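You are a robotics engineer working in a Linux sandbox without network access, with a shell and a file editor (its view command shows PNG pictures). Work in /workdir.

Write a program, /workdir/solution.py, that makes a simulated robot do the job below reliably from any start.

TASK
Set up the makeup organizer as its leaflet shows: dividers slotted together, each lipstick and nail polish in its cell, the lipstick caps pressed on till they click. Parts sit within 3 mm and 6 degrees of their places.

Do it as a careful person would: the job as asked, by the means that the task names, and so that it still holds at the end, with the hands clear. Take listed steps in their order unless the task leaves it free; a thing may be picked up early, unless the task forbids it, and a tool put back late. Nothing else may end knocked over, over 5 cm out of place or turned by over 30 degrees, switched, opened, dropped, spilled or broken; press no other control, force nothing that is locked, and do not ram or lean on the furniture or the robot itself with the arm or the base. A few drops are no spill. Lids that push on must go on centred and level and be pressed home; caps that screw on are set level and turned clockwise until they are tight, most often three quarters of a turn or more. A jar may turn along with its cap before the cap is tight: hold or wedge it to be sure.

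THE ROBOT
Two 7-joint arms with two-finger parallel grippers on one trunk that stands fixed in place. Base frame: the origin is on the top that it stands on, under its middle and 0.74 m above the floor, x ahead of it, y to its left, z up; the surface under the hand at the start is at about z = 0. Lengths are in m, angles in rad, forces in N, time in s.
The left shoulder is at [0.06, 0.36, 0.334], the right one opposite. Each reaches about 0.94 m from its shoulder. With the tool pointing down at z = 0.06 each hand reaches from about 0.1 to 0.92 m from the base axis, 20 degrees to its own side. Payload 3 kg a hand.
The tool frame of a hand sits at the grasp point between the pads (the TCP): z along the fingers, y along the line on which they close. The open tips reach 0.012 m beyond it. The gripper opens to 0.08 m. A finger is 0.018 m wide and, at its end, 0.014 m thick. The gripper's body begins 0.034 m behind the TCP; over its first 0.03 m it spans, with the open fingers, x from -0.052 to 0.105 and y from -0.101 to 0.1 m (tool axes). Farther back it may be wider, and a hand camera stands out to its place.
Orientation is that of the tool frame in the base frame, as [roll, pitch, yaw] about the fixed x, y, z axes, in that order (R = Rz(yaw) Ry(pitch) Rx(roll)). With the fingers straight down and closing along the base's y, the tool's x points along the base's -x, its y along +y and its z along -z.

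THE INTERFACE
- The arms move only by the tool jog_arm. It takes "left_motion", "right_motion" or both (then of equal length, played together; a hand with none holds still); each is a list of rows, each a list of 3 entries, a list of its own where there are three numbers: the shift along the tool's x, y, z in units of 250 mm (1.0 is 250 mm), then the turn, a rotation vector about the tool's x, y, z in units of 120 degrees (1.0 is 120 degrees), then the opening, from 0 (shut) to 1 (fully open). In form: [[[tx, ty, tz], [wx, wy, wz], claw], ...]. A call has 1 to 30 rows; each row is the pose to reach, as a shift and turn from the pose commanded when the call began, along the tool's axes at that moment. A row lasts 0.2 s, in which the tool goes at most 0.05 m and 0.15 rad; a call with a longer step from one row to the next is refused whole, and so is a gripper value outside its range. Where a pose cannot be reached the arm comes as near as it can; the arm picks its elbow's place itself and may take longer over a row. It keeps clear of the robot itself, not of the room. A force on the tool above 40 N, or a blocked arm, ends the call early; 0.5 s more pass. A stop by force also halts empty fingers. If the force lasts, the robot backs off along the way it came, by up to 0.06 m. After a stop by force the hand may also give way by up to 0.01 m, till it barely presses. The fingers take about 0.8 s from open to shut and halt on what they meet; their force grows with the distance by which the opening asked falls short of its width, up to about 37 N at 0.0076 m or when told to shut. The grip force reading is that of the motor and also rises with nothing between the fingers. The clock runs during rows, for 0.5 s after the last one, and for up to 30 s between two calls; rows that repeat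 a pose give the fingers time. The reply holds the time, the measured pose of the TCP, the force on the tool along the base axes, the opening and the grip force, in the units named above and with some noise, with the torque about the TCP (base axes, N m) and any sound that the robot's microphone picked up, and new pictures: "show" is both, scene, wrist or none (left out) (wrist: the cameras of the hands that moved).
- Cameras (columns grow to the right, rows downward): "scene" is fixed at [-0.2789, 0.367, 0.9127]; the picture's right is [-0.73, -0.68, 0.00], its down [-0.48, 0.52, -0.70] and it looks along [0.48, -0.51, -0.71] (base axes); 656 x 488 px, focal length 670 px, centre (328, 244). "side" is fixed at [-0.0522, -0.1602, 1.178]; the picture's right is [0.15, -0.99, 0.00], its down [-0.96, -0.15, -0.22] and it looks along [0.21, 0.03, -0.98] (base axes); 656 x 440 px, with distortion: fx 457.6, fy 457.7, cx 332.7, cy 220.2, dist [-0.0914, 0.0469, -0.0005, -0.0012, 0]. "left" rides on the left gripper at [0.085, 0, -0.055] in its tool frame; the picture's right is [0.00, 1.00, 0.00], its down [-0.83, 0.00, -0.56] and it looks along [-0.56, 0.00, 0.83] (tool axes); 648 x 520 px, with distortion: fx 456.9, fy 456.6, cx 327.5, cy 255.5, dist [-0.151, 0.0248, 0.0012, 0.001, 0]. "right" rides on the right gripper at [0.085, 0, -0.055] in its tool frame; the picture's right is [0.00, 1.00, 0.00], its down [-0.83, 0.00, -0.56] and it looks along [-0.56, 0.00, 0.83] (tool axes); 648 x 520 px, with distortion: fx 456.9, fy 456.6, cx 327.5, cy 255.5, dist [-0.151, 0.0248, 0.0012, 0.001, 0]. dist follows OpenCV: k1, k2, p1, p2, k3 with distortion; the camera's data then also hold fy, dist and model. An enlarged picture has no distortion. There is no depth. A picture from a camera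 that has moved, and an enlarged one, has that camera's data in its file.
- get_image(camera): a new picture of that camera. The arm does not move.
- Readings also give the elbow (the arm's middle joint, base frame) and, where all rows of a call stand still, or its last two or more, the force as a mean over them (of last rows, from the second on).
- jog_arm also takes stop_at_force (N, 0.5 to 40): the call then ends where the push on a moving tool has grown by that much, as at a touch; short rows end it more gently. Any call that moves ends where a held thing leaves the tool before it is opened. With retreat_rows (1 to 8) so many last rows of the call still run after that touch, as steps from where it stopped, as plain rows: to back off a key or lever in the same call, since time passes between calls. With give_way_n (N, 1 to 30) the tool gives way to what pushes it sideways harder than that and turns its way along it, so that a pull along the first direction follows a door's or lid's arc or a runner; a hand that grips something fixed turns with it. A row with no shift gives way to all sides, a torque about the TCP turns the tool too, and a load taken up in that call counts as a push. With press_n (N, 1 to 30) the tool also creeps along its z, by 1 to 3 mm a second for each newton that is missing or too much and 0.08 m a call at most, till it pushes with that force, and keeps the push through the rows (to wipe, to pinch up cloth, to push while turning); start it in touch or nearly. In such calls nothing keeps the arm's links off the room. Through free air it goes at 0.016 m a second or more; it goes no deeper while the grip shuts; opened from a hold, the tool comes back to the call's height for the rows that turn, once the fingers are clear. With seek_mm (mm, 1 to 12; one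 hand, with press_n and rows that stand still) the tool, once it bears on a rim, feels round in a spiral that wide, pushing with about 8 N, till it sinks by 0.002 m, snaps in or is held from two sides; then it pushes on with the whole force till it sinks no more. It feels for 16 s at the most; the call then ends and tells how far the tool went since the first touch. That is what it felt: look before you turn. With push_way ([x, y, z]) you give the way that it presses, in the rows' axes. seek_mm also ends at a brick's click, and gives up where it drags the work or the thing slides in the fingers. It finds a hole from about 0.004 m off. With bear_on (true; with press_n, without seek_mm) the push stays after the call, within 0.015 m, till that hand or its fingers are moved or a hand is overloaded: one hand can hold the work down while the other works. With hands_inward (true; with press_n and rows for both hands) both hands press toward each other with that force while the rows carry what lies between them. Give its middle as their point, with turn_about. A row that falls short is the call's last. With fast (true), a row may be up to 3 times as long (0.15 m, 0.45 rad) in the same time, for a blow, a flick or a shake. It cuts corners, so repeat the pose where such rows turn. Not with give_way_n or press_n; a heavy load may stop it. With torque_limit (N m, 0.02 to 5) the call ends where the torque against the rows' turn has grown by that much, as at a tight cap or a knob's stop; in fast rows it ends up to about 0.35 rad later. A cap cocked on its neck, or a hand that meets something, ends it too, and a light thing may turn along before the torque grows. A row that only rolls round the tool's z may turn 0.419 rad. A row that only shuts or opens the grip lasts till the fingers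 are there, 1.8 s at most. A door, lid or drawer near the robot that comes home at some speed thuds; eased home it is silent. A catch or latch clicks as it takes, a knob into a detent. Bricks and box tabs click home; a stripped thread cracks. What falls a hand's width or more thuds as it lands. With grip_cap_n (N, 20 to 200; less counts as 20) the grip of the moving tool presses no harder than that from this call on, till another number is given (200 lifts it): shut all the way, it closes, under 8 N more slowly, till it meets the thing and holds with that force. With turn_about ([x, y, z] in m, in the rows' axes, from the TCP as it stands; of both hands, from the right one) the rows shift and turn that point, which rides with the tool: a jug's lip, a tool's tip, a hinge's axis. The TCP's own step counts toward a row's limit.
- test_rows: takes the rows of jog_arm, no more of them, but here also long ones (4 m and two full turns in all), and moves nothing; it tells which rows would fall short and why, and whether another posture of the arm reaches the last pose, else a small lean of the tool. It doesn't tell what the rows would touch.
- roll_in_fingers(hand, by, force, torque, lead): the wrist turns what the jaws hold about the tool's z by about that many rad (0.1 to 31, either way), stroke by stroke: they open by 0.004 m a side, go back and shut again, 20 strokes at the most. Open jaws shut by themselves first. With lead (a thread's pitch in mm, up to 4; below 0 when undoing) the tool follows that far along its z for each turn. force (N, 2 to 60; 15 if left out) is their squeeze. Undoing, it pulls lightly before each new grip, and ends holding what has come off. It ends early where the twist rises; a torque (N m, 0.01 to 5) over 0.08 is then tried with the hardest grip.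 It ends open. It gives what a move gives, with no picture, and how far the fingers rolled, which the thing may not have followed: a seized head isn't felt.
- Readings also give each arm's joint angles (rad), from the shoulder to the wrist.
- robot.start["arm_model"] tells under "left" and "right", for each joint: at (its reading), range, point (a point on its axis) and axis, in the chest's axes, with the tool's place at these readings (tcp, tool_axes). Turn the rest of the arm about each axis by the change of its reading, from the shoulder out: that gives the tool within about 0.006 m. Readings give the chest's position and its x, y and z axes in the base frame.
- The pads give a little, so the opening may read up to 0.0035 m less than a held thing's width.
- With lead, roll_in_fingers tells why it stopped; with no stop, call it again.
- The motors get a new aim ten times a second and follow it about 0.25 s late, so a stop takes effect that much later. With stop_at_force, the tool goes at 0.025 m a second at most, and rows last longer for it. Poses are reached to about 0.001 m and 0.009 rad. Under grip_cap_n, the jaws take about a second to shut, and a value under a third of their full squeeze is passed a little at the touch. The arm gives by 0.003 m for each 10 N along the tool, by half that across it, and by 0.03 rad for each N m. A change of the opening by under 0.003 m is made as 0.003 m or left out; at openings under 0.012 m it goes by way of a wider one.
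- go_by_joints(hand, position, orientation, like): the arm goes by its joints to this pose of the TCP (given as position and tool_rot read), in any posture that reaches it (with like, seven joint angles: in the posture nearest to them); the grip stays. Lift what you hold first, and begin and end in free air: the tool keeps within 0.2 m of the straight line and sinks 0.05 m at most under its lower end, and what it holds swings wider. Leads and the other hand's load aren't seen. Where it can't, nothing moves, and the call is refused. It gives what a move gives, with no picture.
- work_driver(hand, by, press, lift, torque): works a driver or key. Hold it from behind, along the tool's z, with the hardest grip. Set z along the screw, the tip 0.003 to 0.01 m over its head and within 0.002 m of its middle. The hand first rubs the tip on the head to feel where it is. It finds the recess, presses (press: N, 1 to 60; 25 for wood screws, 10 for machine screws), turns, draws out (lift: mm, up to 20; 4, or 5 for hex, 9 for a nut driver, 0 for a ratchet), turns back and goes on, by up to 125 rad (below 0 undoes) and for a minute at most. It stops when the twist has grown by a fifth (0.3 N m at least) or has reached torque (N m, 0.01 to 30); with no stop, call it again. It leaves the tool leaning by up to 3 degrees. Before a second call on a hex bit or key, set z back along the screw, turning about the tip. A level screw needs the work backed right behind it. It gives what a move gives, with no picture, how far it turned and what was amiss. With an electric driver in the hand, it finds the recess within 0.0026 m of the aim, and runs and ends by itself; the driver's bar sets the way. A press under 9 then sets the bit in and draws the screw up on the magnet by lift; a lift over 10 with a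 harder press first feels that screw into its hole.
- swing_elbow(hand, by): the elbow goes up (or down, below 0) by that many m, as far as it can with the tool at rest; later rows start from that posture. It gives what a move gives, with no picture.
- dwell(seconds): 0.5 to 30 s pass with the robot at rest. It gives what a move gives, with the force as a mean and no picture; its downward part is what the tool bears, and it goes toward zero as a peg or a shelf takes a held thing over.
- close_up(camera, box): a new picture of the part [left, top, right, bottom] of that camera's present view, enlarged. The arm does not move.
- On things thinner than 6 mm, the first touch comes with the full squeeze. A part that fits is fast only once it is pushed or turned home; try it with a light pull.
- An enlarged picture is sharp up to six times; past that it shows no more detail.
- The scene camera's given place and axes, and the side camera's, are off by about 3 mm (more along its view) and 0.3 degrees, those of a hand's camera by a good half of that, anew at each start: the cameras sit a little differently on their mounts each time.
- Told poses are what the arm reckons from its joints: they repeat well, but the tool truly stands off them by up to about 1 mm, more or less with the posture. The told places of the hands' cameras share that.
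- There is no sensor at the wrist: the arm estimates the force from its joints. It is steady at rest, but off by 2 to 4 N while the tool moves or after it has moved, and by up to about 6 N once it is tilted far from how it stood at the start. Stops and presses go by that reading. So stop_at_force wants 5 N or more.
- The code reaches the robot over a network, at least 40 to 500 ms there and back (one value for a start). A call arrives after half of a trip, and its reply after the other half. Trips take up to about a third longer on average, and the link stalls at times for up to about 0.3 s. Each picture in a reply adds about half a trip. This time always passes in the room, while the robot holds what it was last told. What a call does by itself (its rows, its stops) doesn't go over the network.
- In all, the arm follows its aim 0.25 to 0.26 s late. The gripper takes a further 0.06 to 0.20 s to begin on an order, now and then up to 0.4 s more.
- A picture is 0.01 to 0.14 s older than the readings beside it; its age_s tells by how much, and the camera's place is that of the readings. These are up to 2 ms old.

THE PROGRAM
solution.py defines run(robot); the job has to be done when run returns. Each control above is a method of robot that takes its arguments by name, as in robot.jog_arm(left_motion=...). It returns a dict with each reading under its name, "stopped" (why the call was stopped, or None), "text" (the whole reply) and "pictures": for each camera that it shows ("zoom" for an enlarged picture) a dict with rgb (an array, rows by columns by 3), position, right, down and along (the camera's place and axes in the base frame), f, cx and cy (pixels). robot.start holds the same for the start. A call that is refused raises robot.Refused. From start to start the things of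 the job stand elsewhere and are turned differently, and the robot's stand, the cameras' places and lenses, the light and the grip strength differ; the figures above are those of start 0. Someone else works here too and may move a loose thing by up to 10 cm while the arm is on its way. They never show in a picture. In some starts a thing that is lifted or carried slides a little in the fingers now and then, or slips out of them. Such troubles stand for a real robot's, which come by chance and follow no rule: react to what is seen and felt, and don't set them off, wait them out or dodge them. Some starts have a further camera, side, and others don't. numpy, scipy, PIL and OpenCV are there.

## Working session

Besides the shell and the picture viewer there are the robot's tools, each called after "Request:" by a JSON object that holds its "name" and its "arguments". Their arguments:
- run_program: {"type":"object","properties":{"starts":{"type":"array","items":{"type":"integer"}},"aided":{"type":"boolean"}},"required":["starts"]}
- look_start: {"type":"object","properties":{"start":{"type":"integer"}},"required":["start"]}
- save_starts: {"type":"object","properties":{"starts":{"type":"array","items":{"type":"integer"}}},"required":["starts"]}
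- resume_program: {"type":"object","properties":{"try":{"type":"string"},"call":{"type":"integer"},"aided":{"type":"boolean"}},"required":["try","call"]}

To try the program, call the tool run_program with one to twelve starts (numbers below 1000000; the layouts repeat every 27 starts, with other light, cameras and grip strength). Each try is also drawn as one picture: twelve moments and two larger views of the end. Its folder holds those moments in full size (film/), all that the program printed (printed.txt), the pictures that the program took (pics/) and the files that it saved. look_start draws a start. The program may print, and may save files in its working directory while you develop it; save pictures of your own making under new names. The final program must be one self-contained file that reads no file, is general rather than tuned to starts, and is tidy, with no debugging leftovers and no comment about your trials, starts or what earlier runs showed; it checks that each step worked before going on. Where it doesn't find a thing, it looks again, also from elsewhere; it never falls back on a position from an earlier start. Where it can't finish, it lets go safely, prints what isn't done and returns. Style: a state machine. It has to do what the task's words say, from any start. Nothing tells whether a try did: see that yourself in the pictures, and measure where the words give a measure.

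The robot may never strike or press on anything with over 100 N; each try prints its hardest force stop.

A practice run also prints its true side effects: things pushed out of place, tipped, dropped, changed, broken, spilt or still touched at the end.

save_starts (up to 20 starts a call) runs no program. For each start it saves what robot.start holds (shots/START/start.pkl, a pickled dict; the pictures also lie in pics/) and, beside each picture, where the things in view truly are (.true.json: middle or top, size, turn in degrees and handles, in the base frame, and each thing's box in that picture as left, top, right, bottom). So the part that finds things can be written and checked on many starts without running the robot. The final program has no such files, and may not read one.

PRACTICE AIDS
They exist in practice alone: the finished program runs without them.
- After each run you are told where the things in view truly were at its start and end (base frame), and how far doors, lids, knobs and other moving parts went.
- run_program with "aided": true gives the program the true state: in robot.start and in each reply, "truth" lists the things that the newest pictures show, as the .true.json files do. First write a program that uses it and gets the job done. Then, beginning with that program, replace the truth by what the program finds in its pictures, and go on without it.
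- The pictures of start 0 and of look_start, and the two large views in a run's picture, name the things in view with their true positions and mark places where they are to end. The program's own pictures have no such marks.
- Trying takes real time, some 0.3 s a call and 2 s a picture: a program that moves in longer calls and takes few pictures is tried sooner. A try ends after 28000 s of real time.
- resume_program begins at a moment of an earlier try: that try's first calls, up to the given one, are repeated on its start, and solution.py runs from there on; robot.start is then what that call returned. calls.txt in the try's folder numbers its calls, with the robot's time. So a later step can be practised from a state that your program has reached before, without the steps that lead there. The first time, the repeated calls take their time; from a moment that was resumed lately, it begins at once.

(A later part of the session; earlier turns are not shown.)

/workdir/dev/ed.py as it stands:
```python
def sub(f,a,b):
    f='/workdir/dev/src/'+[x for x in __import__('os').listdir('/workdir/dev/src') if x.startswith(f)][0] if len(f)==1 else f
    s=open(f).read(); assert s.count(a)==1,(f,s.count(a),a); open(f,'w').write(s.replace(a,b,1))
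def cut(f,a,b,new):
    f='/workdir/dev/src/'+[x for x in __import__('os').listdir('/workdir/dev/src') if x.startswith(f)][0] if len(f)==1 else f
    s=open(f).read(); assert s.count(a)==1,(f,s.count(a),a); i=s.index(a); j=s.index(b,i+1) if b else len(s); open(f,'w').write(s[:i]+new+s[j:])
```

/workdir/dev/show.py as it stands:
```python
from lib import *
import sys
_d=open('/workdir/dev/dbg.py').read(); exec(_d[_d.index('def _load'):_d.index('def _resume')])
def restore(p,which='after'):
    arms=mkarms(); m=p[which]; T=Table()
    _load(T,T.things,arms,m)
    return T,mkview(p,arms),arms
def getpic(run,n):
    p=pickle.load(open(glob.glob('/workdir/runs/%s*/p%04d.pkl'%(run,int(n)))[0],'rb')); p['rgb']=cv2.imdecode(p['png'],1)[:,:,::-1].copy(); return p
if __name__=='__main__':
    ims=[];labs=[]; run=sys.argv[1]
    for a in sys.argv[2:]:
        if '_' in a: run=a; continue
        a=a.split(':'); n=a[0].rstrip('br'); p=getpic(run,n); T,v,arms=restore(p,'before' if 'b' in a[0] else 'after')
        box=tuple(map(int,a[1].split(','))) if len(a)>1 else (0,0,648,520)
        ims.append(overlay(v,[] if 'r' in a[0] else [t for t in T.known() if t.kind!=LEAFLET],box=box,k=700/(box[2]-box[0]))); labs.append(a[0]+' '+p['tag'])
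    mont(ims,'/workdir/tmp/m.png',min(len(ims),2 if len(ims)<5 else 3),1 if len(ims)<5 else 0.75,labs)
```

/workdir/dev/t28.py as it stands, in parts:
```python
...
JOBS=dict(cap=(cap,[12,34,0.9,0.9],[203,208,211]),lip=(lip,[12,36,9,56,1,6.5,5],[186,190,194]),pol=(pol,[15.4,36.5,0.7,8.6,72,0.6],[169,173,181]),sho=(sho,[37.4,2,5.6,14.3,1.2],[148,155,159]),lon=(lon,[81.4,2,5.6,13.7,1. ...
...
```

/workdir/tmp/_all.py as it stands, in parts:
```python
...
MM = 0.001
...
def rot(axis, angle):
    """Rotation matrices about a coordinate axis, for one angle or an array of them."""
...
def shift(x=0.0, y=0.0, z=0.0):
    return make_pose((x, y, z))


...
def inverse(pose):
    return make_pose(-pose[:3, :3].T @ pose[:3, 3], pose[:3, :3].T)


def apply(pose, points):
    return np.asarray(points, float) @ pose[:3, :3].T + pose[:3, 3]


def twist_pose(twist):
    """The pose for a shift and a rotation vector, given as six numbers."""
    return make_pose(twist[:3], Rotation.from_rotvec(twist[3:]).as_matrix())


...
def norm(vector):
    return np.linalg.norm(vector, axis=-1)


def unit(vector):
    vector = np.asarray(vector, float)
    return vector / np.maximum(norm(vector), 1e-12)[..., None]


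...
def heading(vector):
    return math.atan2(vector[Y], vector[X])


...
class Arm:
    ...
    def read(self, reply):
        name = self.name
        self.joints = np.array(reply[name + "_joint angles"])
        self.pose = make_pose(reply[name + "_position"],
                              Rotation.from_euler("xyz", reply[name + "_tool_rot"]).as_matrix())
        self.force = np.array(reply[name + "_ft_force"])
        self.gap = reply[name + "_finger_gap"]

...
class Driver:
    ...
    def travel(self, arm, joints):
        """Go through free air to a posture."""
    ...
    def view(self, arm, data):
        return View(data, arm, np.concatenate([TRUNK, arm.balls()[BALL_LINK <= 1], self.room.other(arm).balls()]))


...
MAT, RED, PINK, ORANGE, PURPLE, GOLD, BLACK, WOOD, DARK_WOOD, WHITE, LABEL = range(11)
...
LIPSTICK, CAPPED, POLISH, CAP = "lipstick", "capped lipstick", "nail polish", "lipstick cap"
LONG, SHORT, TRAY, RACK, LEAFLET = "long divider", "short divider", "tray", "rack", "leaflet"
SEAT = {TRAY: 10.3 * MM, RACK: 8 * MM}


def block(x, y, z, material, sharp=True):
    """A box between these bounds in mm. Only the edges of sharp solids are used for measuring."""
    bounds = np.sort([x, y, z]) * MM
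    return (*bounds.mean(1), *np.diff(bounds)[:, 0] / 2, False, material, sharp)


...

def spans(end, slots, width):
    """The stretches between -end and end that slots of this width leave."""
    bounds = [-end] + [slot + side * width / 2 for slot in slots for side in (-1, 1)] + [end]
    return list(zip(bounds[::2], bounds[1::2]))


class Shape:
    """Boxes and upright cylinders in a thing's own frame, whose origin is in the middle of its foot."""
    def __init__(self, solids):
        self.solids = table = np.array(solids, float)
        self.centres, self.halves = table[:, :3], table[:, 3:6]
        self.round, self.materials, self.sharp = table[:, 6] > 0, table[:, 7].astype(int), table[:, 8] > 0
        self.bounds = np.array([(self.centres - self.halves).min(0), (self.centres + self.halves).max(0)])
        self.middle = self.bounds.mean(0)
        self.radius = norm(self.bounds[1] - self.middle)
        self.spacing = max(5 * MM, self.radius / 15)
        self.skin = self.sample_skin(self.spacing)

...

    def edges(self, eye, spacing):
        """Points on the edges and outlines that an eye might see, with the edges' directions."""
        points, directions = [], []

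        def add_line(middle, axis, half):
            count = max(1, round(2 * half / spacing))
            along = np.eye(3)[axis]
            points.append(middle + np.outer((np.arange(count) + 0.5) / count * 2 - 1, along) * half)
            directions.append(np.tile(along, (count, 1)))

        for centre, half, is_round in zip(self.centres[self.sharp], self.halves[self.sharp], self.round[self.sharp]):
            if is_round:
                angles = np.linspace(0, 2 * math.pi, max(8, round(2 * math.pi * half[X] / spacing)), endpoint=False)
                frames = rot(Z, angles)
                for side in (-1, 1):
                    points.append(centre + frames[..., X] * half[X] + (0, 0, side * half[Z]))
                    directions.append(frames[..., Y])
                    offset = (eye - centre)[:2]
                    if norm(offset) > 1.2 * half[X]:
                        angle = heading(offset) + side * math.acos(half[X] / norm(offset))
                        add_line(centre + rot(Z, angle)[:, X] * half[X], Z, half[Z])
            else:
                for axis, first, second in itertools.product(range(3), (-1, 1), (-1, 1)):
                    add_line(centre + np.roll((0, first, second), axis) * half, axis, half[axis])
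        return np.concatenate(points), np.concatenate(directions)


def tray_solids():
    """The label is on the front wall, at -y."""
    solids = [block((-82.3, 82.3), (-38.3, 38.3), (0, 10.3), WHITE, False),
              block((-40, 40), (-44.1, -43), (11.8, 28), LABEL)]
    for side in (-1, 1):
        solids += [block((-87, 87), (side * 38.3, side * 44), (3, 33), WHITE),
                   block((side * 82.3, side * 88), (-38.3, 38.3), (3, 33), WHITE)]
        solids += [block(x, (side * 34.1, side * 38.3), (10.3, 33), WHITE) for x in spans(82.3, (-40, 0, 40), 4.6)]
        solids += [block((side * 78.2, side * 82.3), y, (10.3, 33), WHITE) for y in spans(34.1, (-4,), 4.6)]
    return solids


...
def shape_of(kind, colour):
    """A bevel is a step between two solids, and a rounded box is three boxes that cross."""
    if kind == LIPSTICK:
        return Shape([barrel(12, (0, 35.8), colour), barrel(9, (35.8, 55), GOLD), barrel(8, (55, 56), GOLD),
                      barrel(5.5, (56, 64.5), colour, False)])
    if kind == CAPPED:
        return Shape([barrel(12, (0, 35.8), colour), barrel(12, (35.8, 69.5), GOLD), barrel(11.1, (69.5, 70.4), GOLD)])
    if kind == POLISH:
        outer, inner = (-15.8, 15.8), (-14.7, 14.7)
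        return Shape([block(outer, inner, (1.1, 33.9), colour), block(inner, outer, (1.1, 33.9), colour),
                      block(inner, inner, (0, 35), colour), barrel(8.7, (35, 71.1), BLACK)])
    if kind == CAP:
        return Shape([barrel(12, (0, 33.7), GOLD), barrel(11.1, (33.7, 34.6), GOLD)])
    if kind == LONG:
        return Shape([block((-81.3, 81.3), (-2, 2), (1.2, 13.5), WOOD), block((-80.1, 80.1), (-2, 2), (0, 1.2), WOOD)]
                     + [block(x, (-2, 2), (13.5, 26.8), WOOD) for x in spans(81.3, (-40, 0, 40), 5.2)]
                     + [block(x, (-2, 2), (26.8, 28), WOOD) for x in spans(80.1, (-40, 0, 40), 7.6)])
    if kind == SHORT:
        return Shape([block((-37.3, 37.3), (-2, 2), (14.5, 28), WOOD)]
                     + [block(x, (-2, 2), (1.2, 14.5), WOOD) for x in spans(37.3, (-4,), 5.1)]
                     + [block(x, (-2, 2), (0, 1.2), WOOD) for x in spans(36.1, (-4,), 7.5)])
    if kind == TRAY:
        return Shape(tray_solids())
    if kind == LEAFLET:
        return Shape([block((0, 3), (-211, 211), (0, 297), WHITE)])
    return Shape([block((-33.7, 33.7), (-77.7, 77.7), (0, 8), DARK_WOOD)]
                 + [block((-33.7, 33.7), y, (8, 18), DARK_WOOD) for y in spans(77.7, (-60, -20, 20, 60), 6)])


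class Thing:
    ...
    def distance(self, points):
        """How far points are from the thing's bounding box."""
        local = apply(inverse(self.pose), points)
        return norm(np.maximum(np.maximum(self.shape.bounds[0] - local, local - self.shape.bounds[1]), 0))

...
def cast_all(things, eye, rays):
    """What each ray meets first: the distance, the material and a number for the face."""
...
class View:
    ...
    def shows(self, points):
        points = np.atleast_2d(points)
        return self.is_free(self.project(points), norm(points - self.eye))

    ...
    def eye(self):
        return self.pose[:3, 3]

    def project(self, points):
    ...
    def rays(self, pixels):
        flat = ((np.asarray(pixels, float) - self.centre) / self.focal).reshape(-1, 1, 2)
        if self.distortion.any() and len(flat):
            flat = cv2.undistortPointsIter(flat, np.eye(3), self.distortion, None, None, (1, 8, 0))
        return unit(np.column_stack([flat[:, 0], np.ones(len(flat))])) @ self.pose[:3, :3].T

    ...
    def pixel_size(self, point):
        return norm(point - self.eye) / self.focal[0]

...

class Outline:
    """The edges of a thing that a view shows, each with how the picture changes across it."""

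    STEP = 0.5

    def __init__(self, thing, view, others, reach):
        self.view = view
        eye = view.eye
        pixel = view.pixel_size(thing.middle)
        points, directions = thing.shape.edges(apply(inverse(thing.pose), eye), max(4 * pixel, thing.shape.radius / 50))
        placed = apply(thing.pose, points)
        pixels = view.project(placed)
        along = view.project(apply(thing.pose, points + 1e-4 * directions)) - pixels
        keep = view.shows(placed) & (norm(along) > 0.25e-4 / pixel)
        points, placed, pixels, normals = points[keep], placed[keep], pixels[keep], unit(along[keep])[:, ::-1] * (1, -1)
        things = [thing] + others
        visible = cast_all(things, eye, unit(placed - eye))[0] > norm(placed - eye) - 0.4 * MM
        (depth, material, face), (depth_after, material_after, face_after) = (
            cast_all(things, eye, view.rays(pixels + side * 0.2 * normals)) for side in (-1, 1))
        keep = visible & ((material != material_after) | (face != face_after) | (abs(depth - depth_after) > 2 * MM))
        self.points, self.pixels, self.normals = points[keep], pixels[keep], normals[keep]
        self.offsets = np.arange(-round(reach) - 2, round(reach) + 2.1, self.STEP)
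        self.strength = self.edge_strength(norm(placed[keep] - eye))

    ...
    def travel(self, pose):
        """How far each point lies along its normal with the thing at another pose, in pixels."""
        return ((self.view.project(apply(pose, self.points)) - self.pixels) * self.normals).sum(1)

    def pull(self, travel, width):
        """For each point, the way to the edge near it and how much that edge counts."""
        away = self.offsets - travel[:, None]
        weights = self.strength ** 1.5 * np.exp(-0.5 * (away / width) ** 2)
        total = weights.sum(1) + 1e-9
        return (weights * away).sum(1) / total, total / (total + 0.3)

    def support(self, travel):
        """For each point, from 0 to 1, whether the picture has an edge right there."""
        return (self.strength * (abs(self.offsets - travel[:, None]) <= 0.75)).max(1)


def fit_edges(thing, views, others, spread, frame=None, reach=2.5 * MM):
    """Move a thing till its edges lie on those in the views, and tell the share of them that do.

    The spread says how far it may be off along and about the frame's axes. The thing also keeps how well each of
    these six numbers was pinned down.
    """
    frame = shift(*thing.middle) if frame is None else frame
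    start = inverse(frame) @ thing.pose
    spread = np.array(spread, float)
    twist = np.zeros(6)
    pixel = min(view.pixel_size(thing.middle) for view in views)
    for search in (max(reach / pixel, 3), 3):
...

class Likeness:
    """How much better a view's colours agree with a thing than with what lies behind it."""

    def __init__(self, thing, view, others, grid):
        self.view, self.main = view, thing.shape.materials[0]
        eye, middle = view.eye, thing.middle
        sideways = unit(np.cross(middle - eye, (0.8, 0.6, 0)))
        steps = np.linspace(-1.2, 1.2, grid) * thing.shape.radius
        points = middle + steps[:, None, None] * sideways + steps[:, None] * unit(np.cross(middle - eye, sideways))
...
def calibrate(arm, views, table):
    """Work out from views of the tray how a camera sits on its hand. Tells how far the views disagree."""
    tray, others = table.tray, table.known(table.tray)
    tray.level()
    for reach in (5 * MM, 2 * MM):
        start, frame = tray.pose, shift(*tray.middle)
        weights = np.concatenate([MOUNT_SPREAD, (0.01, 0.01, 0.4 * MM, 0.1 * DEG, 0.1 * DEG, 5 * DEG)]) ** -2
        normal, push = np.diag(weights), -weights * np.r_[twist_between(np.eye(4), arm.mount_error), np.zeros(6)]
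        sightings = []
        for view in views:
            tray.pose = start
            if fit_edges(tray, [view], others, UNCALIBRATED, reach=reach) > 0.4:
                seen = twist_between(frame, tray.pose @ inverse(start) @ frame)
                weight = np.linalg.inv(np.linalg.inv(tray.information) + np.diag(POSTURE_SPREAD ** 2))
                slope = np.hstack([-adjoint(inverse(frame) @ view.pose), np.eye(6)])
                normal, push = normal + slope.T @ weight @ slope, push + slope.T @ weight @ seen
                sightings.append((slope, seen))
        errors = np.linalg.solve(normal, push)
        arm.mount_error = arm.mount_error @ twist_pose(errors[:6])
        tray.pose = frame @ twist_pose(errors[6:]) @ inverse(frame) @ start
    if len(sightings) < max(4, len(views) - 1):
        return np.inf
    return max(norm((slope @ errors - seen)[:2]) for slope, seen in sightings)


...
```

View /workdir/tmp/m.png

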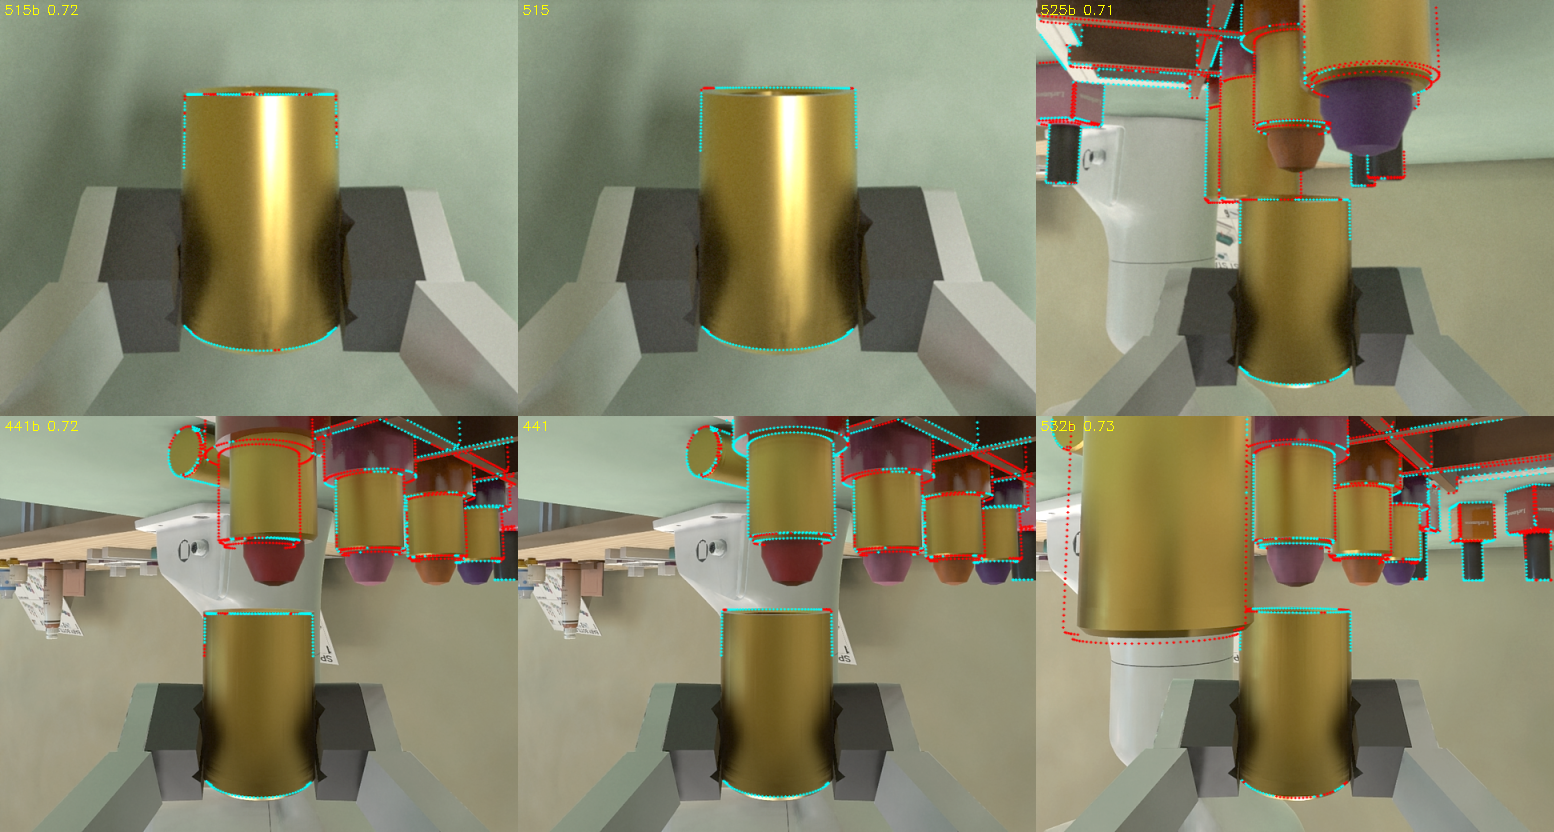

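```bash
cd /workdir/runs; sed -n '/^APPROACH #429/,/^PRESS/p' 018_start9/log.txt | grep -v picture | cut -c1-140; sed -n '/^INSERT #5[2-9]/,/^PRESS/p' 018_start9/log.txt | grep "held\|fit pink\|inserted\|stopped" | cut -c1-130 | tail -42
```

```text
APPROACH #429 [810s] lipstick cap right tilt 46
    #430 813.3 jog r p[333.8 -457.3 106.2] F[-0.3, -1.5, -0.3] gap 42.0/0 
      fit lipstick cap s=0.83 d[-0.5 -0.3 0.1](-0.7) vs truth [247.4 -76.1 -0.1] tilt 90/90
      fit lipstick cap s=0.75 d[-0.3 0.0 0.0](0.1) vs truth [247.1 -76.1 -0.0] tilt 90/90
    #436 822.1 jog r p[534.8 -501.7 102.5] F[0.0, -0.3, -0.1] gap 42.0/0 
    #437 826.4 jog r p[534.3 -501.3 53.1] F[0.1, 0.2, -0.1] gap 42.0/0 
      fit lipstick cap s=0.78 d[0.2 0.1 -0.0](-0.2) vs truth [247.3 -76.0 -0.1] tilt 90/90
      fit lipstick cap s=0.76 d[-0.1 -0.1 0.0](0.1) vs truth [247.2 -76.1 -0.0] tilt 90/90
    #440 828.5 jog r p[534.3 -501.3 53.1] F[0.1, 0.3, -0.2] gap 42.0/0 
TAKE #440 [828s] 
    #441 831.7 jog r p[534.2 -501.3 17.8] F[0.2, 0.7, -0.3] gap 42.0/0 
    #442 833.6 jog r p[534.2 -501.3 17.9] F[0.2, 0.8, -0.3] gap 23.2/42 
    #443 836.6 jog r p[534.2 -501.2 47.8] F[-1.5, 0.8, -2.0] gap 23.2/43 
    #444 838.2 jog r p[534.4 -500.8 102.7] F[-0.7, -0.1, -1.6] gap 23.2/42 
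CARRY #444 [838s] 
      held lipstick cap s=0.82 [0.1 0.3 -0.3](-0.00 0.18 -0.02) vs truth [246.8 -76.1 85.1] tilt 90/90
INSERT #449 [846s] lipstick cap right tilt 44
      fit tray s=0.58 d[-0.2 0.5 0.1](0.0) vs truth [0.4 0.2 -0.5] tilt 0/0
      held lipstick cap s=0.76 [-0.9 0.1 0.9](0.02 -0.79 -0.03) vs truth [34.5 154.5 147.3] tilt 1/90
      fit red lipstick s=0.59 d[-0.5 -0.4 -1.4](-0.0) vs truth [-0.4 -0.2 -0.9] tilt 0/0
    #452 848.7 jog r p[268.3 -144.6 169.2] F[-0.1, 0.0, 0.1] gap 23.2/42 
    #453 853.7 jog r p[268.2 -144.5 106.5] F[0.6, 0.7, 1.3] gap 23.2/42 
      fit tray s=0.77 d[0.4 -0.3 0.2](-0.2) vs truth [0.7 -0.1 -0.3] tilt 0/0
      held lipstick cap s=0.79 [-0.9 0.1 0.8](-0.04 -0.76 0.05) vs truth [35.5 155.2 84.7] tilt 0/90
      fit red lipstick s=0.76 d[-0.1 -0.1 0.1](-0.0) vs truth [-0.3 -0.5 -0.6] tilt 0/0
    #456 856.4 jog r p[268.0 -144.6 105.5] F[0.0, 0.0, 1.4] gap 23.2/42 
    #457 857.7 jog r p[268.8 -145.8 105.3] F[-0.2, 0.4, 1.1] gap 23.2/42 
    #458 858.9 jog r p[267.8 -145.4 105.5] F[0.4, 0.4, 0.5] gap 23.2/42 
    #459 860.0 jog r p[269.3 -144.7 105.3] F[0.1, 0.4, -0.2] gap 23.2/42 
      trim [0.4 -0.6] -> [-0.9 -0.5]
    #460 863.8 jog r p[269.3 -144.9 93.8] F[-0.2, 0.4, 1.8] gap 23.2/42 stopped in row 15 (right hand): the force on the tool changed by as 
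>> inserted lipstick cap left 20.7
>> setback: the lipstick cap did not go in
RECOVER #460 [864s] 
    #461 866.6 jog r p[268.3 -145.4 123.3] F[-0.7, -0.5, -1.6] gap 23.2/42 
    #462 868.2 jog r p[268.5 -145.6 178.4] F[-0.9, 1.8, -1.9] gap 23.2/42 
CHOOSE #462 [868s] 
CARRY #462 [868s] 
      held lipstick cap s=0.76 [-0.9 0.1 0.9](0.01 -0.88 -0.02) vs truth [35.7 154.1 156.6] tilt 0/90
INSERT #465 [871s] lipstick cap right tilt 44
      fit tray s=0.57 d[-0.1 0.0 -0.2](0.0) vs truth [0.7 -0.0 -0.5] tilt 0/0
      held lipstick cap s=0.77 [-0.9 0.1 0.9](0.01 -0.91 -0.02) vs truth [34.3 154.0 146.9] tilt 1/90
      fit red lipstick s=0.59 d[0.2 0.1 -0.1](-0.0) vs truth [-0.2 -0.4 -0.8] tilt 0/0
    #468 873.4 jog r p[268.4 -145.4 168.6] F[0.1, 1.5, 0.1] gap 23.2/42 
    #469 878.4 jog r p[268.9 -145.2 107.1] F[-0.1, 1.5, 1.3] gap 23.2/42 
      fit tray s=0.77 d[0.3 -0.3 0.2](-0.1) vs truth [1.0 -0.3 -0.3] tilt 0/0
      held lipstick cap s=0.80 [-0.9 0.2 0.8](-0.03 -0.81 0.03) vs truth [36.2 154.4 85.3] tilt 0/90
      fit red lipstick s=0.76 d[-0.2 -0.1 0.1](-0.0) vs truth [-0.2 -0.8 -0.6] tilt 0/0
    #472 881.2 jog r p[267.2 -146.0 105.2] F[0.1, 1.0, 1.7] gap 23.2/42 
    #473 882.5 jog r p[268.3 -146.0 105.3] F[0.4, 0.8, 1.0] gap 23.2/42 
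    #474 883.7 jog r p[267.9 -144.9 105.5] F[0.8, 0.2, 0.2] gap 23.2/42 
    #475 885.0 jog r p[267.5 -145.7 105.2] F[0.8, 0.6, 0.2] gap 23.2/42 
      trim [0.6 0.3] -> [0.3 0.0]
    #476 890.3 jog r p[268.2 -145.7 83.2] F[0.7, -0.7, 1.6] gap 23.2/42 
>> inserted lipstick cap left 10.1
    #477 891.9 jog r p[268.2 -145.7 83.2] F[0.8, -0.7, 1.7] gap 31.2/0 
    #478 894.7 jog r p[267.6 -146.2 112.3] F[-0.4, 0.9, -2.0] gap 31.2/0 
    #479 896.4 jog r p[268.2 -146.3 167.9] F[-0.3, 1.1, -0.9] gap 31.2/0 
CHECK #479 [896s] 
      fit tray s=0.58 d[0.5 -0.3 -0.2](0.2) vs truth [1.4 -0.6 -0.5] tilt 0/0
      fit lipstick cap s=0.74 d[-1.4 -0.2 0.1](-0.0) vs truth [35.1 153.6 51.1] tilt 0/90
      fit lipstick cap s=0.73 d[1.3 0.4 1.3](-0.0) vs truth [36.4 154.0 52.4] tilt 0/90
CHOOSE #481 [896s] 
PRESS #481 [896s] 
      held lipstick cap s=0.86 [1.3 0.2 -0.5](0.13 -4.17 -0.30) vs truth [-0.1 0.0 0.6] tilt 4/1 SLIP
      fit pink lipstick s=0.68 d[0.3 0.4 -0.9](0.0) vs truth [0.5 -0.0 -0.6] tilt 0/0
      held lipstick cap s=0.89 [-0.1 0.0 0.1](0.06 -0.17 -0.11) vs truth [0.3 0.1 0.3] tilt 0/4
      fit pink lipstick s=0.71 d[-0.7 -0.9 0.1](-0.1) vs truth [-0.1 -0.7 -0.2] tilt 0/0
    #537 1000.2 jog r p[293.3 -115.7 94.0] F[0.2, 1.4, 2.9] gap 23.2/42 stopped in row 16 (right hand): the force on the tool chan
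>> inserted lipstick cap left 19.8
      held lipstick cap s=0.66 [-2.1 -0.1 1.0](0.03 0.29 -0.06) vs truth [-2.0 -0.7 0.9] tilt 1/5
      held lipstick cap s=0.69 [-2.1 -0.1 1.0](0.02 0.31 -0.03) vs truth [-1.8 -0.5 0.9] tilt 0/4
      fit pink lipstick s=0.56 d[2.0 0.6 0.0](-0.0) vs truth [1.5 -0.3 -0.7] tilt 0/0
      held lipstick cap s=0.89 [-0.2 0.0 0.1](0.04 -0.14 -0.08) vs truth [-0.4 -0.1 0.5] tilt 0/4
      fit pink lipstick s=0.70 d[-1.7 -0.5 -0.0](0.0) vs truth [0.3 -0.5 -0.3] tilt 0/0
    #553 1027.5 jog r p[293.2 -115.9 92.9] F[0.1, 0.1, -0.4] gap 23.2/43 stopped in row 16 (right hand): the force on the tool cha
>> inserted lipstick cap left 18.8
      held lipstick cap s=0.66 [-2.1 -0.1 1.0](0.01 0.29 -0.01) vs truth [-1.9 -1.6 0.6] tilt 0/4
      held lipstick cap s=0.73 [-2.1 -0.1 1.0](0.01 0.31 -0.01) vs truth [-2.4 -1.2 1.4] tilt 0/4
      fit pink lipstick s=0.57 d[1.9 0.5 0.0](-0.0) vs truth [1.6 -0.4 -0.6] tilt 0/0
      held lipstick cap s=0.92 [-0.1 0.0 0.0](0.04 -0.01 -0.07) vs truth [-0.1 0.0 0.4] tilt 0/4
      fit pink lipstick s=0.70 d[-1.6 -0.3 -0.1](-0.1) vs truth [0.5 -0.5 -0.4] tilt 0/0
    #566 1049.8 jog r p[295.2 -115.3 94.7] F[-0.3, 1.0, 1.1] gap 23.2/42 stopped in row 15 (right hand): the force on the tool cha
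>> inserted lipstick cap left 20.7
      held lipstick cap s=0.66 [-2.1 -0.1 1.0](-0.02 0.29 0.04) vs truth [-2.0 -0.8 1.2] tilt 0/4
      held lipstick cap s=0.73 [-2.1 -0.1 1.0](0.00 0.31 0.01) vs truth [-2.3 -0.6 1.1] tilt 0/4
      fit pink lipstick s=0.57 d[-1.5 -1.0 0.1](-0.0) vs truth [-1.4 -1.8 -0.7] tilt 0/0
      held lipstick cap s=0.91 [-0.1 0.0 0.1](0.03 -0.08 -0.06) vs truth [0.0 -0.6 0.4] tilt 0/4
      fit pink lipstick s=0.69 d[1.3 1.0 -0.2](-0.1) vs truth [0.3 -0.5 -0.4] tilt 0/0
    #582 1076.0 jog r p[293.8 -115.5 94.2] F[-1.5, 1.9, 0.9] gap 23.2/42 stopped in row 16 (right hand): the force on the tool cha
>> inserted lipstick cap left 20.2
      held lipstick cap s=0.67 [-2.1 -0.1 1.0](-0.02 0.30 0.05) vs truth [-2.4 -0.8 1.2] tilt 0/4
      held lipstick cap s=0.71 [-2.1 -0.1 1.0](-0.01 0.30 0.03) vs truth [-2.1 -0.8 0.7] tilt 0/4
      fit pink lipstick s=0.53 d[-1.5 -1.3 0.1](-0.0) vs truth [-1.6 -1.9 -0.6] tilt 0/0
      held lipstick cap s=0.90 [-0.1 0.0 0.1](0.03 -0.07 -0.07) vs truth [0.4 -0.8 0.1] tilt 0/4
      fit pink lipstick s=0.68 d[1.6 1.3 -0.2](-0.1) vs truth [0.4 -0.6 -0.4] tilt 0/0
    #596 1100.0 jog r p[294.3 -115.9 94.3] F[-1.1, 0.6, 0.6] gap 23.2/42 stopped in row 16 (right hand): the force on the tool cha
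>> inserted lipstick cap left 20.4
      held lipstick cap s=0.67 [-2.1 -0.1 1.0](-0.02 0.29 0.06) vs truth [-1.8 -1.5 1.6] tilt 0/4
      held lipstick cap s=0.71 [-2.1 -0.1 1.0](-0.02 0.30 0.06) vs truth [-1.8 -1.3 1.3] tilt 0/4
      fit pink lipstick s=0.59 d[1.8 0.4 0.2](-0.0) vs truth [1.8 -0.3 -0.7] tilt 0/0
      held lipstick cap s=0.89 [-0.1 0.0 0.1](0.00 -0.13 -0.01) vs truth [-0.1 0.1 0.6] tilt 0/4
      fit pink lipstick s=0.70 d[-1.4 -0.5 -0.1](-0.0) vs truth [0.9 -0.5 -0.0] tilt 0/0
>> inserted lipstick cap left 10.3
```

```bash
cd /workdir/runs; sed -n '/^SET_DOWN #537/,/^APPROACH #561/p' 018_start4/log.txt | grep -v "picture\| jog " | cut -c1-125; grep "^INSPECT\|fit short" 018_start4/log.txt | cut -c1-110 | sed -n '1,200p' | grep -n "" | sed -n '13,60p' | grep -v "XXX" | awk 'NR%1==0' | head -0; echo; sed -n '/^APPROACH #781/,/^APPROACH #942/p' 018_start10/log.txt | grep "polish\|^INSP\|tray" | cut -c1-125 | head -70
```

```text
SET_DOWN #537 [933s] lipstick cap right tilt 38
      held lipstick cap s=0.86 [1.3 -0.0 -0.2](-0.04 -5.13 0.08) vs truth [-1.0 0.3 -1.2] tilt 85/90 SLIP
CHECK #544 [948s] 
      fit lipstick cap s=0.79 d[1.2 -0.0 -0.5](0.1) vs truth [-0.9 -0.2 -0.3] tilt 85/90
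      fit lipstick cap s=0.72 d[-0.4 0.1 -1.8](-0.0) vs truth [-1.3 -0.1 -2.1] tilt 85/90
CHOOSE #546 [948s] 
INSPECT #546 [948s] 
      fit tray s=0.78 d[-0.9 -0.5 0.1](-0.1) vs truth [-1.0 -0.3 -1.4] tilt 0/0
      fit tray s=0.76 d[1.1 0.8 0.3](-0.2) vs truth [0.1 0.5 -1.1] tilt 0/0
      fit tray s=0.60 d[-0.2 -0.2 0.3](0.1) vs truth [-0.0 0.3 -0.7] tilt 0/0
      fit long divider s=0.70 d[0.3 0.0 -0.2](-0.1) vs truth [-0.1 0.3 0.3] tilt 0/0
      fit short divider s=0.67 d[0.2 1.0 -4.1](-0.1) vs truth [-0.0 0.9 -3.6] tilt 0/0
      fit short divider s=0.74 d[0.0 -0.2 -3.9](0.1) vs truth [-0.6 -0.6 -3.4] tilt 1/0
      fit short divider s=0.70 d[0.2 -0.0 -4.1](-0.3) vs truth [0.3 0.2 -3.6] tilt 0/0
      fit red capped lipstick s=0.65 d[0.5 -0.0 -1.5](0.3) vs truth [-0.3 -0.0 -0.7] tilt 0/0
      fit pink capped lipstick s=0.56 d[-0.2 -0.4 -0.9](-0.5) vs truth [-0.1 0.1 -0.4] tilt 0/0
      fit orange lipstick s=0.56 d[1.0 1.0 0.9](0.5) vs truth [-0.4 -0.2 0.3] tilt 0/0
      fit purple lipstick s=0.53 d[-1.3 -0.2 1.2](0.5) vs truth [-0.5 0.3 0.7] tilt 0/0
CHOOSE #561 [967s] 
APPROACH #561 [967s] short divider right tilt 25

APPROACH #781 [1327s] red nail polish right tilt 0
      fit red nail polish s=0.65 d[-1.8 -1.9 -0.8](2.3) vs truth [-0.2 -0.1 -1.2] tilt 0/0
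      fit red nail polish s=0.46 d[0.4 0.2 0.3](-0.4) vs truth [0.2 0.1 -0.9] tilt 0/0
      fit red nail polish s=0.57 d[-0.5 -0.4 -0.5](1.1) vs truth [-0.3 -0.3 -1.4] tilt 0/0
      fit red nail polish s=0.46 d[0.3 0.6 0.6](0.9) vs truth [0.0 0.3 -0.7] tilt 0/0
      held red nail polish s=0.45 [1.7 -0.2 -1.9](-0.05 -1.70 0.27) vs truth [-0.1 0.4 0.9] tilt 2/1
INSERT #800 [1366s] red nail polish right tilt 0
      fit tray s=0.72 d[-0.7 0.3 0.5](0.2) vs truth [0.1 0.3 -0.8] tilt 0/0
      held red nail polish s=0.61 [-1.1 0.2 -0.5](0.19 0.05 2.83) vs truth [1.2 0.8 -0.2] tilt 0/0
      fit tray s=0.72 d[-0.0 0.0 0.0](-0.0) vs truth [0.1 0.3 -0.8] tilt 0/0
      fit tray s=0.72 d[-0.0 0.0 -0.0](0.0) vs truth [0.0 0.3 -0.8] tilt 0/0
      held red nail polish s=0.43 [-0.5 -0.1 -1.0](-0.22 0.28 -1.61) vs truth [0.0 0.4 0.3] tilt 0/0
      fit tray s=0.73 d[0.0 0.0 0.0](0.0) vs truth [0.0 0.3 -0.8] tilt 0/0
>> inserted red nail polish left 0.5
      fit tray s=0.71 d[0.1 -0.4 -0.1](-0.1) vs truth [0.2 -0.1 -0.9] tilt 0/0
      fit red nail polish s=0.62 d[-0.6 0.6 -0.8](-2.5) vs truth [0.3 -0.2 -0.9] tilt 0/0
      fit red nail polish s=0.44 d[-0.8 -0.8 1.8](-0.5) vs truth [-0.6 -1.0 0.9] tilt 0/0
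APPROACH #817 [1409s] pink nail polish left tilt 0
      fit pink nail polish s=0.56 d[0.7 -0.7 0.8](0.9) vs truth [0.5 -0.1 -0.7] tilt 0/0
      fit pink nail polish s=0.40 d[-0.2 -0.6 -0.3](-2.7) vs truth [0.3 -0.7 -1.0] tilt 0/0
      fit purple nail polish s=0.64 d[0.1 -3.5 -0.2](6.0) vs truth [0.7 -2.9 -1.1] tilt 0/0
      fit pink nail polish s=0.53 d[-0.4 0.0 0.2](2.7) vs truth [-0.1 -0.7 -0.8] tilt 0/0
      fit pink nail polish s=0.39 d[0.1 -0.2 0.1](-2.5) vs truth [-0.1 -1.0 -0.7] tilt 0/0
      held pink nail polish s=0.41 [-0.3 0.5 -0.2](0.35 0.29 1.30) vs truth [-0.1 -1.3 -0.2] tilt 0/0
INSERT #840 [1456s] pink nail polish left tilt 0
      fit tray s=0.85 d[0.7 -0.3 0.1](0.2) vs truth [0.9 -0.4 -0.8] tilt 0/0
      held pink nail polish s=0.41 [0.2 0.3 -0.4](0.26 0.10 0.50) vs truth [0.3 -0.5 -0.1] tilt 0/0
      fit tray s=0.84 d[0.0 -0.0 0.0](0.0) vs truth [0.9 -0.4 -0.8] tilt 0/0
      fit tray s=0.79 d[-0.0 0.0 0.0](-0.0) vs truth [0.9 -0.4 -0.8] tilt 0/0
      held pink nail polish s=0.43 [0.6 0.2 -0.6](0.23 -0.12 1.35) vs truth [0.2 -0.1 0.1] tilt 1/1
      fit tray s=0.78 d[0.1 -0.0 -0.1](0.0) vs truth [0.9 -0.4 -0.9] tilt 0/0
>> inserted pink nail polish left 0.5
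      fit tray s=0.84 d[-0.1 -0.1 -0.3](-0.0) vs truth [0.9 -0.5 -1.2] tilt 0/0
      fit pink nail polish s=0.58 d[-0.3 0.7 -0.6](-1.5) vs truth [-0.0 -0.1 -0.9] tilt 0/0
      fit pink nail polish s=0.44 d[-0.2 0.2 0.8](1.8) vs truth [-0.3 0.1 -0.0] tilt 0/0
APPROACH #857 [1505s] orange nail polish right tilt 0
      fit orange nail polish s=0.62 d[-0.1 -0.1 -0.2](5.1) vs truth [0.4 -0.6 -0.8] tilt 0/0
      fit orange nail polish s=0.47 d[-0.7 0.8 -1.0](-2.0) vs truth [-0.3 0.2 -1.8] tilt 0/0
      fit orange nail polish s=0.55 d[0.3 -0.3 0.8](1.8) vs truth [-0.1 -0.1 -1.0] tilt 0/0
      fit orange nail polish s=0.46 d[-0.2 0.7 -0.4](-1.4) vs truth [-0.3 0.6 -1.5] tilt 0/0
      held orange nail polish s=0.51 [0.6 0.1 0.2](-0.09 -0.94 0.60) vs truth [-0.4 1.4 -2.0] tilt 1/0
INSERT #879 [1549s] orange nail polish right tilt 0
      fit tray s=0.81 d[-0.4 0.4 0.4](-0.2) vs truth [0.5 -0.0 -0.7] tilt 0/0
      held orange nail polish s=0.44 [-1.1 -0.4 -0.5](-0.66 1.62 2.11) vs truth [-0.6 1.3 -1.2] tilt 2/0
      fit tray s=0.81 d[0.0 -0.0 0.0](-0.0) vs truth [0.5 -0.0 -0.7] tilt 0/0
      fit tray s=0.81 d[0.0 -0.1 0.1](-0.0) vs truth [0.5 -0.1 -0.6] tilt 0/0
      held orange nail polish s=0.42 [-2.8 0.2 0.2](0.03 2.71 1.53) vs truth [-2.0 1.8 -1.7] tilt 2/2
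      fit tray s=0.81 d[-0.0 -0.0 0.0](0.0) vs truth [0.5 -0.1 -0.6] tilt 0/0
>> inserted orange nail polish left -1.0
      fit tray s=0.83 d[-0.3 -0.1 -0.7](0.1) vs truth [0.2 -0.2 -1.3] tilt 0/0
      fit orange nail polish s=0.53 d[0.3 -0.1 0.7](0.9) vs truth [-0.6 0.3 -1.2] tilt 0/0
      fit orange nail polish s=0.39 d[-0.8 0.8 0.0](-0.3) vs truth [-1.4 1.2 -1.2] tilt 0/0
APPROACH #896 [1602s] purple nail polish left tilt 0
      fit purple nail polish s=0.53 d[0.3 2.9 0.4](-3.7) vs truth [1.0 0.0 -0.6] tilt 0/0
      fit purple nail polish s=0.45 d[-0.7 -0.2 0.3](2.4) vs truth [0.3 -0.2 -0.3] tilt 0/0
      fit purple nail polish s=0.51 d[0.4 -0.3 -0.7](-3.0) vs truth [0.7 -0.5 -1.1] tilt 0/0
      fit purple nail polish s=0.38 d[-0.2 -0.1 0.0](0.8) vs truth [0.5 -0.7 -1.1] tilt 0/0
      held purple nail polish s=0.40 [0.1 0.0 0.5](0.07 -0.98 -0.48) vs truth [-0.7 -0.3 -1.8] tilt 1/1
INSERT #920 [1648s] purple nail polish left tilt 0
      fit tray s=0.75 d[0.8 0.3 0.4](0.1) vs truth [1.0 0.0 -0.9] tilt 0/0
      held purple nail polish s=0.42 [-0.5 0.1 -0.6](0.11 0.21 0.32) vs truth [-0.2 -0.6 -0.6] tilt 0/0
      fit tray s=0.75 d[0.0 0.0 0.0](-0.0) vs truth [1.0 0.0 -0.9] tilt 0/0
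      fit tray s=0.71 d[-0.1 -0.2 0.3](0.0) vs truth [0.9 -0.1 -0.7] tilt 0/0
      held purple nail polish s=0.50 [0.1 -0.7 -1.1](-0.34 0.08 -2.46) vs truth [-0.6 -0.0 0.2] tilt 1/0
      fit tray s=0.68 d[0.0 -0.2 0.2](-0.1) vs truth [0.9 -0.3 -0.4] tilt 0/0
>> inserted purple nail polish left -0.2
      fit tray s=0.74 d[0.1 0.2 -0.2](0.1) vs truth [1.0 -0.2 -0.6] tilt 0/0
      fit purple nail polish s=0.59 d[1.2 1.1 0.9](1.0) vs truth [1.0 0.3 0.5] tilt 0/0
      fit purple nail polish s=0.51 d[-0.4 -0.6 -0.0](-0.5) vs truth [0.6 -0.3 0.5] tilt 0/0
INSPECT #934 [1689s] 
```

```bash
cd /workdir/dev; cat > /tmp/e.py <<'E'
from ed import *
cut('d','def block(x, y, z, material, sharp=True):','def spans','''def block(x, y, z, material, rounding=0.0):
    """A box between these bounds with edges of this radius, in mm. The edges of a vague one are not measured."""
    bounds = np.sort([x, y, z]) * MM
    return (*bounds.mean(1), *np.diff(bounds)[:, 0] / 2, False, material, rounding * MM)


def barrel(radius, z, material, rounding=0.0):
    return block((-radius, radius), (-radius, radius), z, material)[:6] + (True, material, rounding * MM)


''')
sub('d','SEAT = {TRAY','VAGUE = -1.0\nSEAT = {TRAY')
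sub('d','self.round, self.materials, self.sharp = table[:, 6] > 0, table[:, 7].astype(int), table[:, 8] > 0','self.round, self.materials, self.rounding = table[:, 6] > 0, table[:, 7].astype(int), table[:, 8]')
cut('d','    def edges(self, eye, spacing):','def tray_solids','''    def edges(self, eye, spacing):
        """Points on the edges and outlines that an eye might see, their directions, and the shifts that round them."""
        found = []

        def add_line(middle, axis, half, inset=(0, 0, 0)):
            count = max(1, round(2 * half / spacing))
            along = np.eye(3)[axis]
            points = middle + np.outer((np.arange(count) + 0.5) / count * 2 - 1, along) * half
            found.append((points, 0 * points + along, 0 * points + inset))

        for centre, half, is_round, radius in zip(self.centres, self.halves, self.round, self.rounding):
            if radius >= 0 and is_round:
                angles = np.linspace(0, 2 * math.pi, max(8, round(2 * math.pi * half[X] / spacing)), endpoint=False)
                frames = rot(Z, angles)
                for side in (-1, 1):
                    points = centre + frames[..., X] * half[X] + (0, 0, side * half[Z])
                    found.append((points, frames[..., Y], 0 * points))
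                    offset = (eye - centre)[:2]
                    if norm(offset) > 1.2 * half[X]:
                        angle = heading(offset) + side * math.acos(half[X] / norm(offset))
                        add_line(centre + rot(Z, angle)[:, X] * half[X], Z, half[Z])
            elif radius >= 0:
                for axis, first, second in itertools.product(range(3), (-1, 1), (-1, 1)):
                    corner = np.roll((0, first, second), axis)
                    sight = (eye - centre - corner * half) * abs(corner)
                    if radius == 0 or (sight * corner).min() < 0:
                        outward = unit(np.cross(sight, np.eye(3)[axis]))
                        inset = radius * (outward * np.sign(outward @ corner) - corner)
                        add_line(centre + corner * half, axis, half[axis] - radius, inset)
        return [np.concatenate(column) for column in zip(*found)]


''')
sub('d','(0, 10.3), WHITE, False)','(0, 10.3), WHITE, VAGUE)')
sub('d','(56, 64.5), colour, False)','(56, 64.5), colour, VAGUE)')
cut('d','        outer, inner = (-15.8','    if kind == CAP:','''        return Shape([block((-15.9, 15.9), (-15.9, 15.9), (0, 35.5), colour, 2.0), barrel(8.7, (35.5, 71.1), BLACK)])
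''')
sub('d','"""A bevel is a step between two solids, and a rounded box is three boxes that cross."""','"""The shapes of the things. A bevel is a step between two solids."""')
cut('e','        points, directions = thing.shape.edges(','        self.offsets = np.arange','''        points, directions, insets = thing.shape.edges(apply(inverse(thing.pose), eye),
                                                       max(4 * pixel, thing.shape.radius / 50))
        placed = apply(thing.pose, points)
        pixels = view.project(placed)
        along = view.project(apply(thing.pose, points + 1e-4 * directions)) - pixels
        keep = view.shows(placed) & (norm(along) > 0.25e-4 / pixel)
        points, placed, pixels, along = (points + insets)[keep], placed[keep], pixels[keep], along[keep]
        things, normals = [thing] + others, unit(along)[:, ::-1] * (1, -1)
        visible = cast_all(things, eye, unit(placed - eye))[0] > norm(placed - eye) - 0.4 * MM
        (depth, material, face), (depth_after, material_after, face_after) = (
            cast_all(things, eye, view.rays(pixels + side * 0.2 * normals)) for side in (-1, 1))
        steps_back = abs(depth - depth_after) > 2 * MM
        keep = visible & ((material != material_after) | (face != face_after) | steps_back)
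        self.points, self.normals = points[keep], normals[keep]
        self.pixels = view.project(apply(thing.pose, self.points))
        self.swelling = (np.sign(depth_after - depth) * steps_back)[keep] / pixel
        self.trust = min(1, pixel / COARSE_PIXEL) ** 3 / 4
        self.leeway = max(0.75, 0.18 * MM / pixel)
''')
sub('e','''        return (self.strength * (abs(self.offsets - travel[:, None]) <= 0.75)).max(1)''','''        return (self.strength * (abs(self.offsets - travel[:, None]) <= self.leeway)).max(1)''')
sub('e','class Outline:\n','COARSE_PIXEL, SWELLING = 0.22 * MM, 0.12 * MM\n\n\nclass Outline:\n')
cut('e','    The spread says how far it may be off','class Likeness','''    The spread says how far it may be off along and about the frame's axes. A seventh number lets the whole outline
    swell or shrink a little, so that its blur is not taken for distance. The thing keeps how sure the six are.
    """
    frame = shift(*thing.middle) if frame is None else frame
    start = inverse(frame) @ thing.pose
    spread, twist = np.append(spread, SWELLING), np.zeros(6)
    pixel = min(view.pixel_size(thing.middle) for view in views)
    for search in (max(reach / pixel, 3), 3):
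        outlines = [Outline(thing, view, others, search * pixel / view.pixel_size(thing.middle)) for view in views]
        outlines = [outline for outline in outlines if len(outline.points) > 5]
        if not outlines:
            return 0.0
        nudged = [frame @ twist_pose(twist + step) @ start for step in 1e-5 * np.eye(6)]
        slopes = [np.column_stack([outline.travel(pose) / 1e-5 for pose in nudged] + [outline.swelling])
                  for outline in outlines]
        change = np.zeros(7)
        for width in np.repeat(np.geomspace(search / 2, 1.0, 6), 3):
            information, push = np.diag(spread ** -2), -(np.append(twist, 0) + change) / spread ** 2
            for outline, slope in zip(outlines, slopes):
                way, weight = outline.pull(slope @ change, width)
                weighted = slope.T * weight * outline.trust
                information += weighted @ slope
                push += weighted @ way
            change += np.linalg.solve(information, push) * min(2.0, 1 + 1 / width ** 2)
        twist += change[:6]
        thing.pose = frame @ twist_pose(twist) @ start
    thing.covariance = np.linalg.inv(information)[:6, :6]
    support = np.concatenate([outline.support(slope @ change) for outline, slope in zip(outlines, slopes)])
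    upright = np.concatenate([abs(outline.normals[:, X]) > 0.7 for outline in outlines])
    return np.mean([support[these].sum() / max(4, these.sum()) for these in (upright, ~upright)])


''')
sub('f','np.linalg.inv(np.linalg.inv(tray.information) + np.diag','np.linalg.inv(tray.covariance + np.diag')
E
./py /tmp/e.py; cat > /tmp/a.py <<'E'
from t20 import *
import sys
# fit the polish's dims on the probe close-ups
src=open('t28.py').read().split('ims=[]')[0]; exec(src)
def pol(w,h,c,r1,r2,H): return [block((-w,w),(-w,w),(0,h),RED,c),barrel(r1,(h,H),BLACK)]
JOBS['pol']=(pol,[15.9,35.5,2,8.7,8.7,71.1],[169,173,181])
sys.argv=['','pol']; exec('ims=[]'+open('t28.py').read().split('ims=[]')[1])
E
./py /tmp/a.py
```

```text
pol [15.9  35.05  2.    8.7  10.9  69.5 ] 0.75 [np.float64(-0.55), np.float64(-1.52), np.float64(-1.15)]
```

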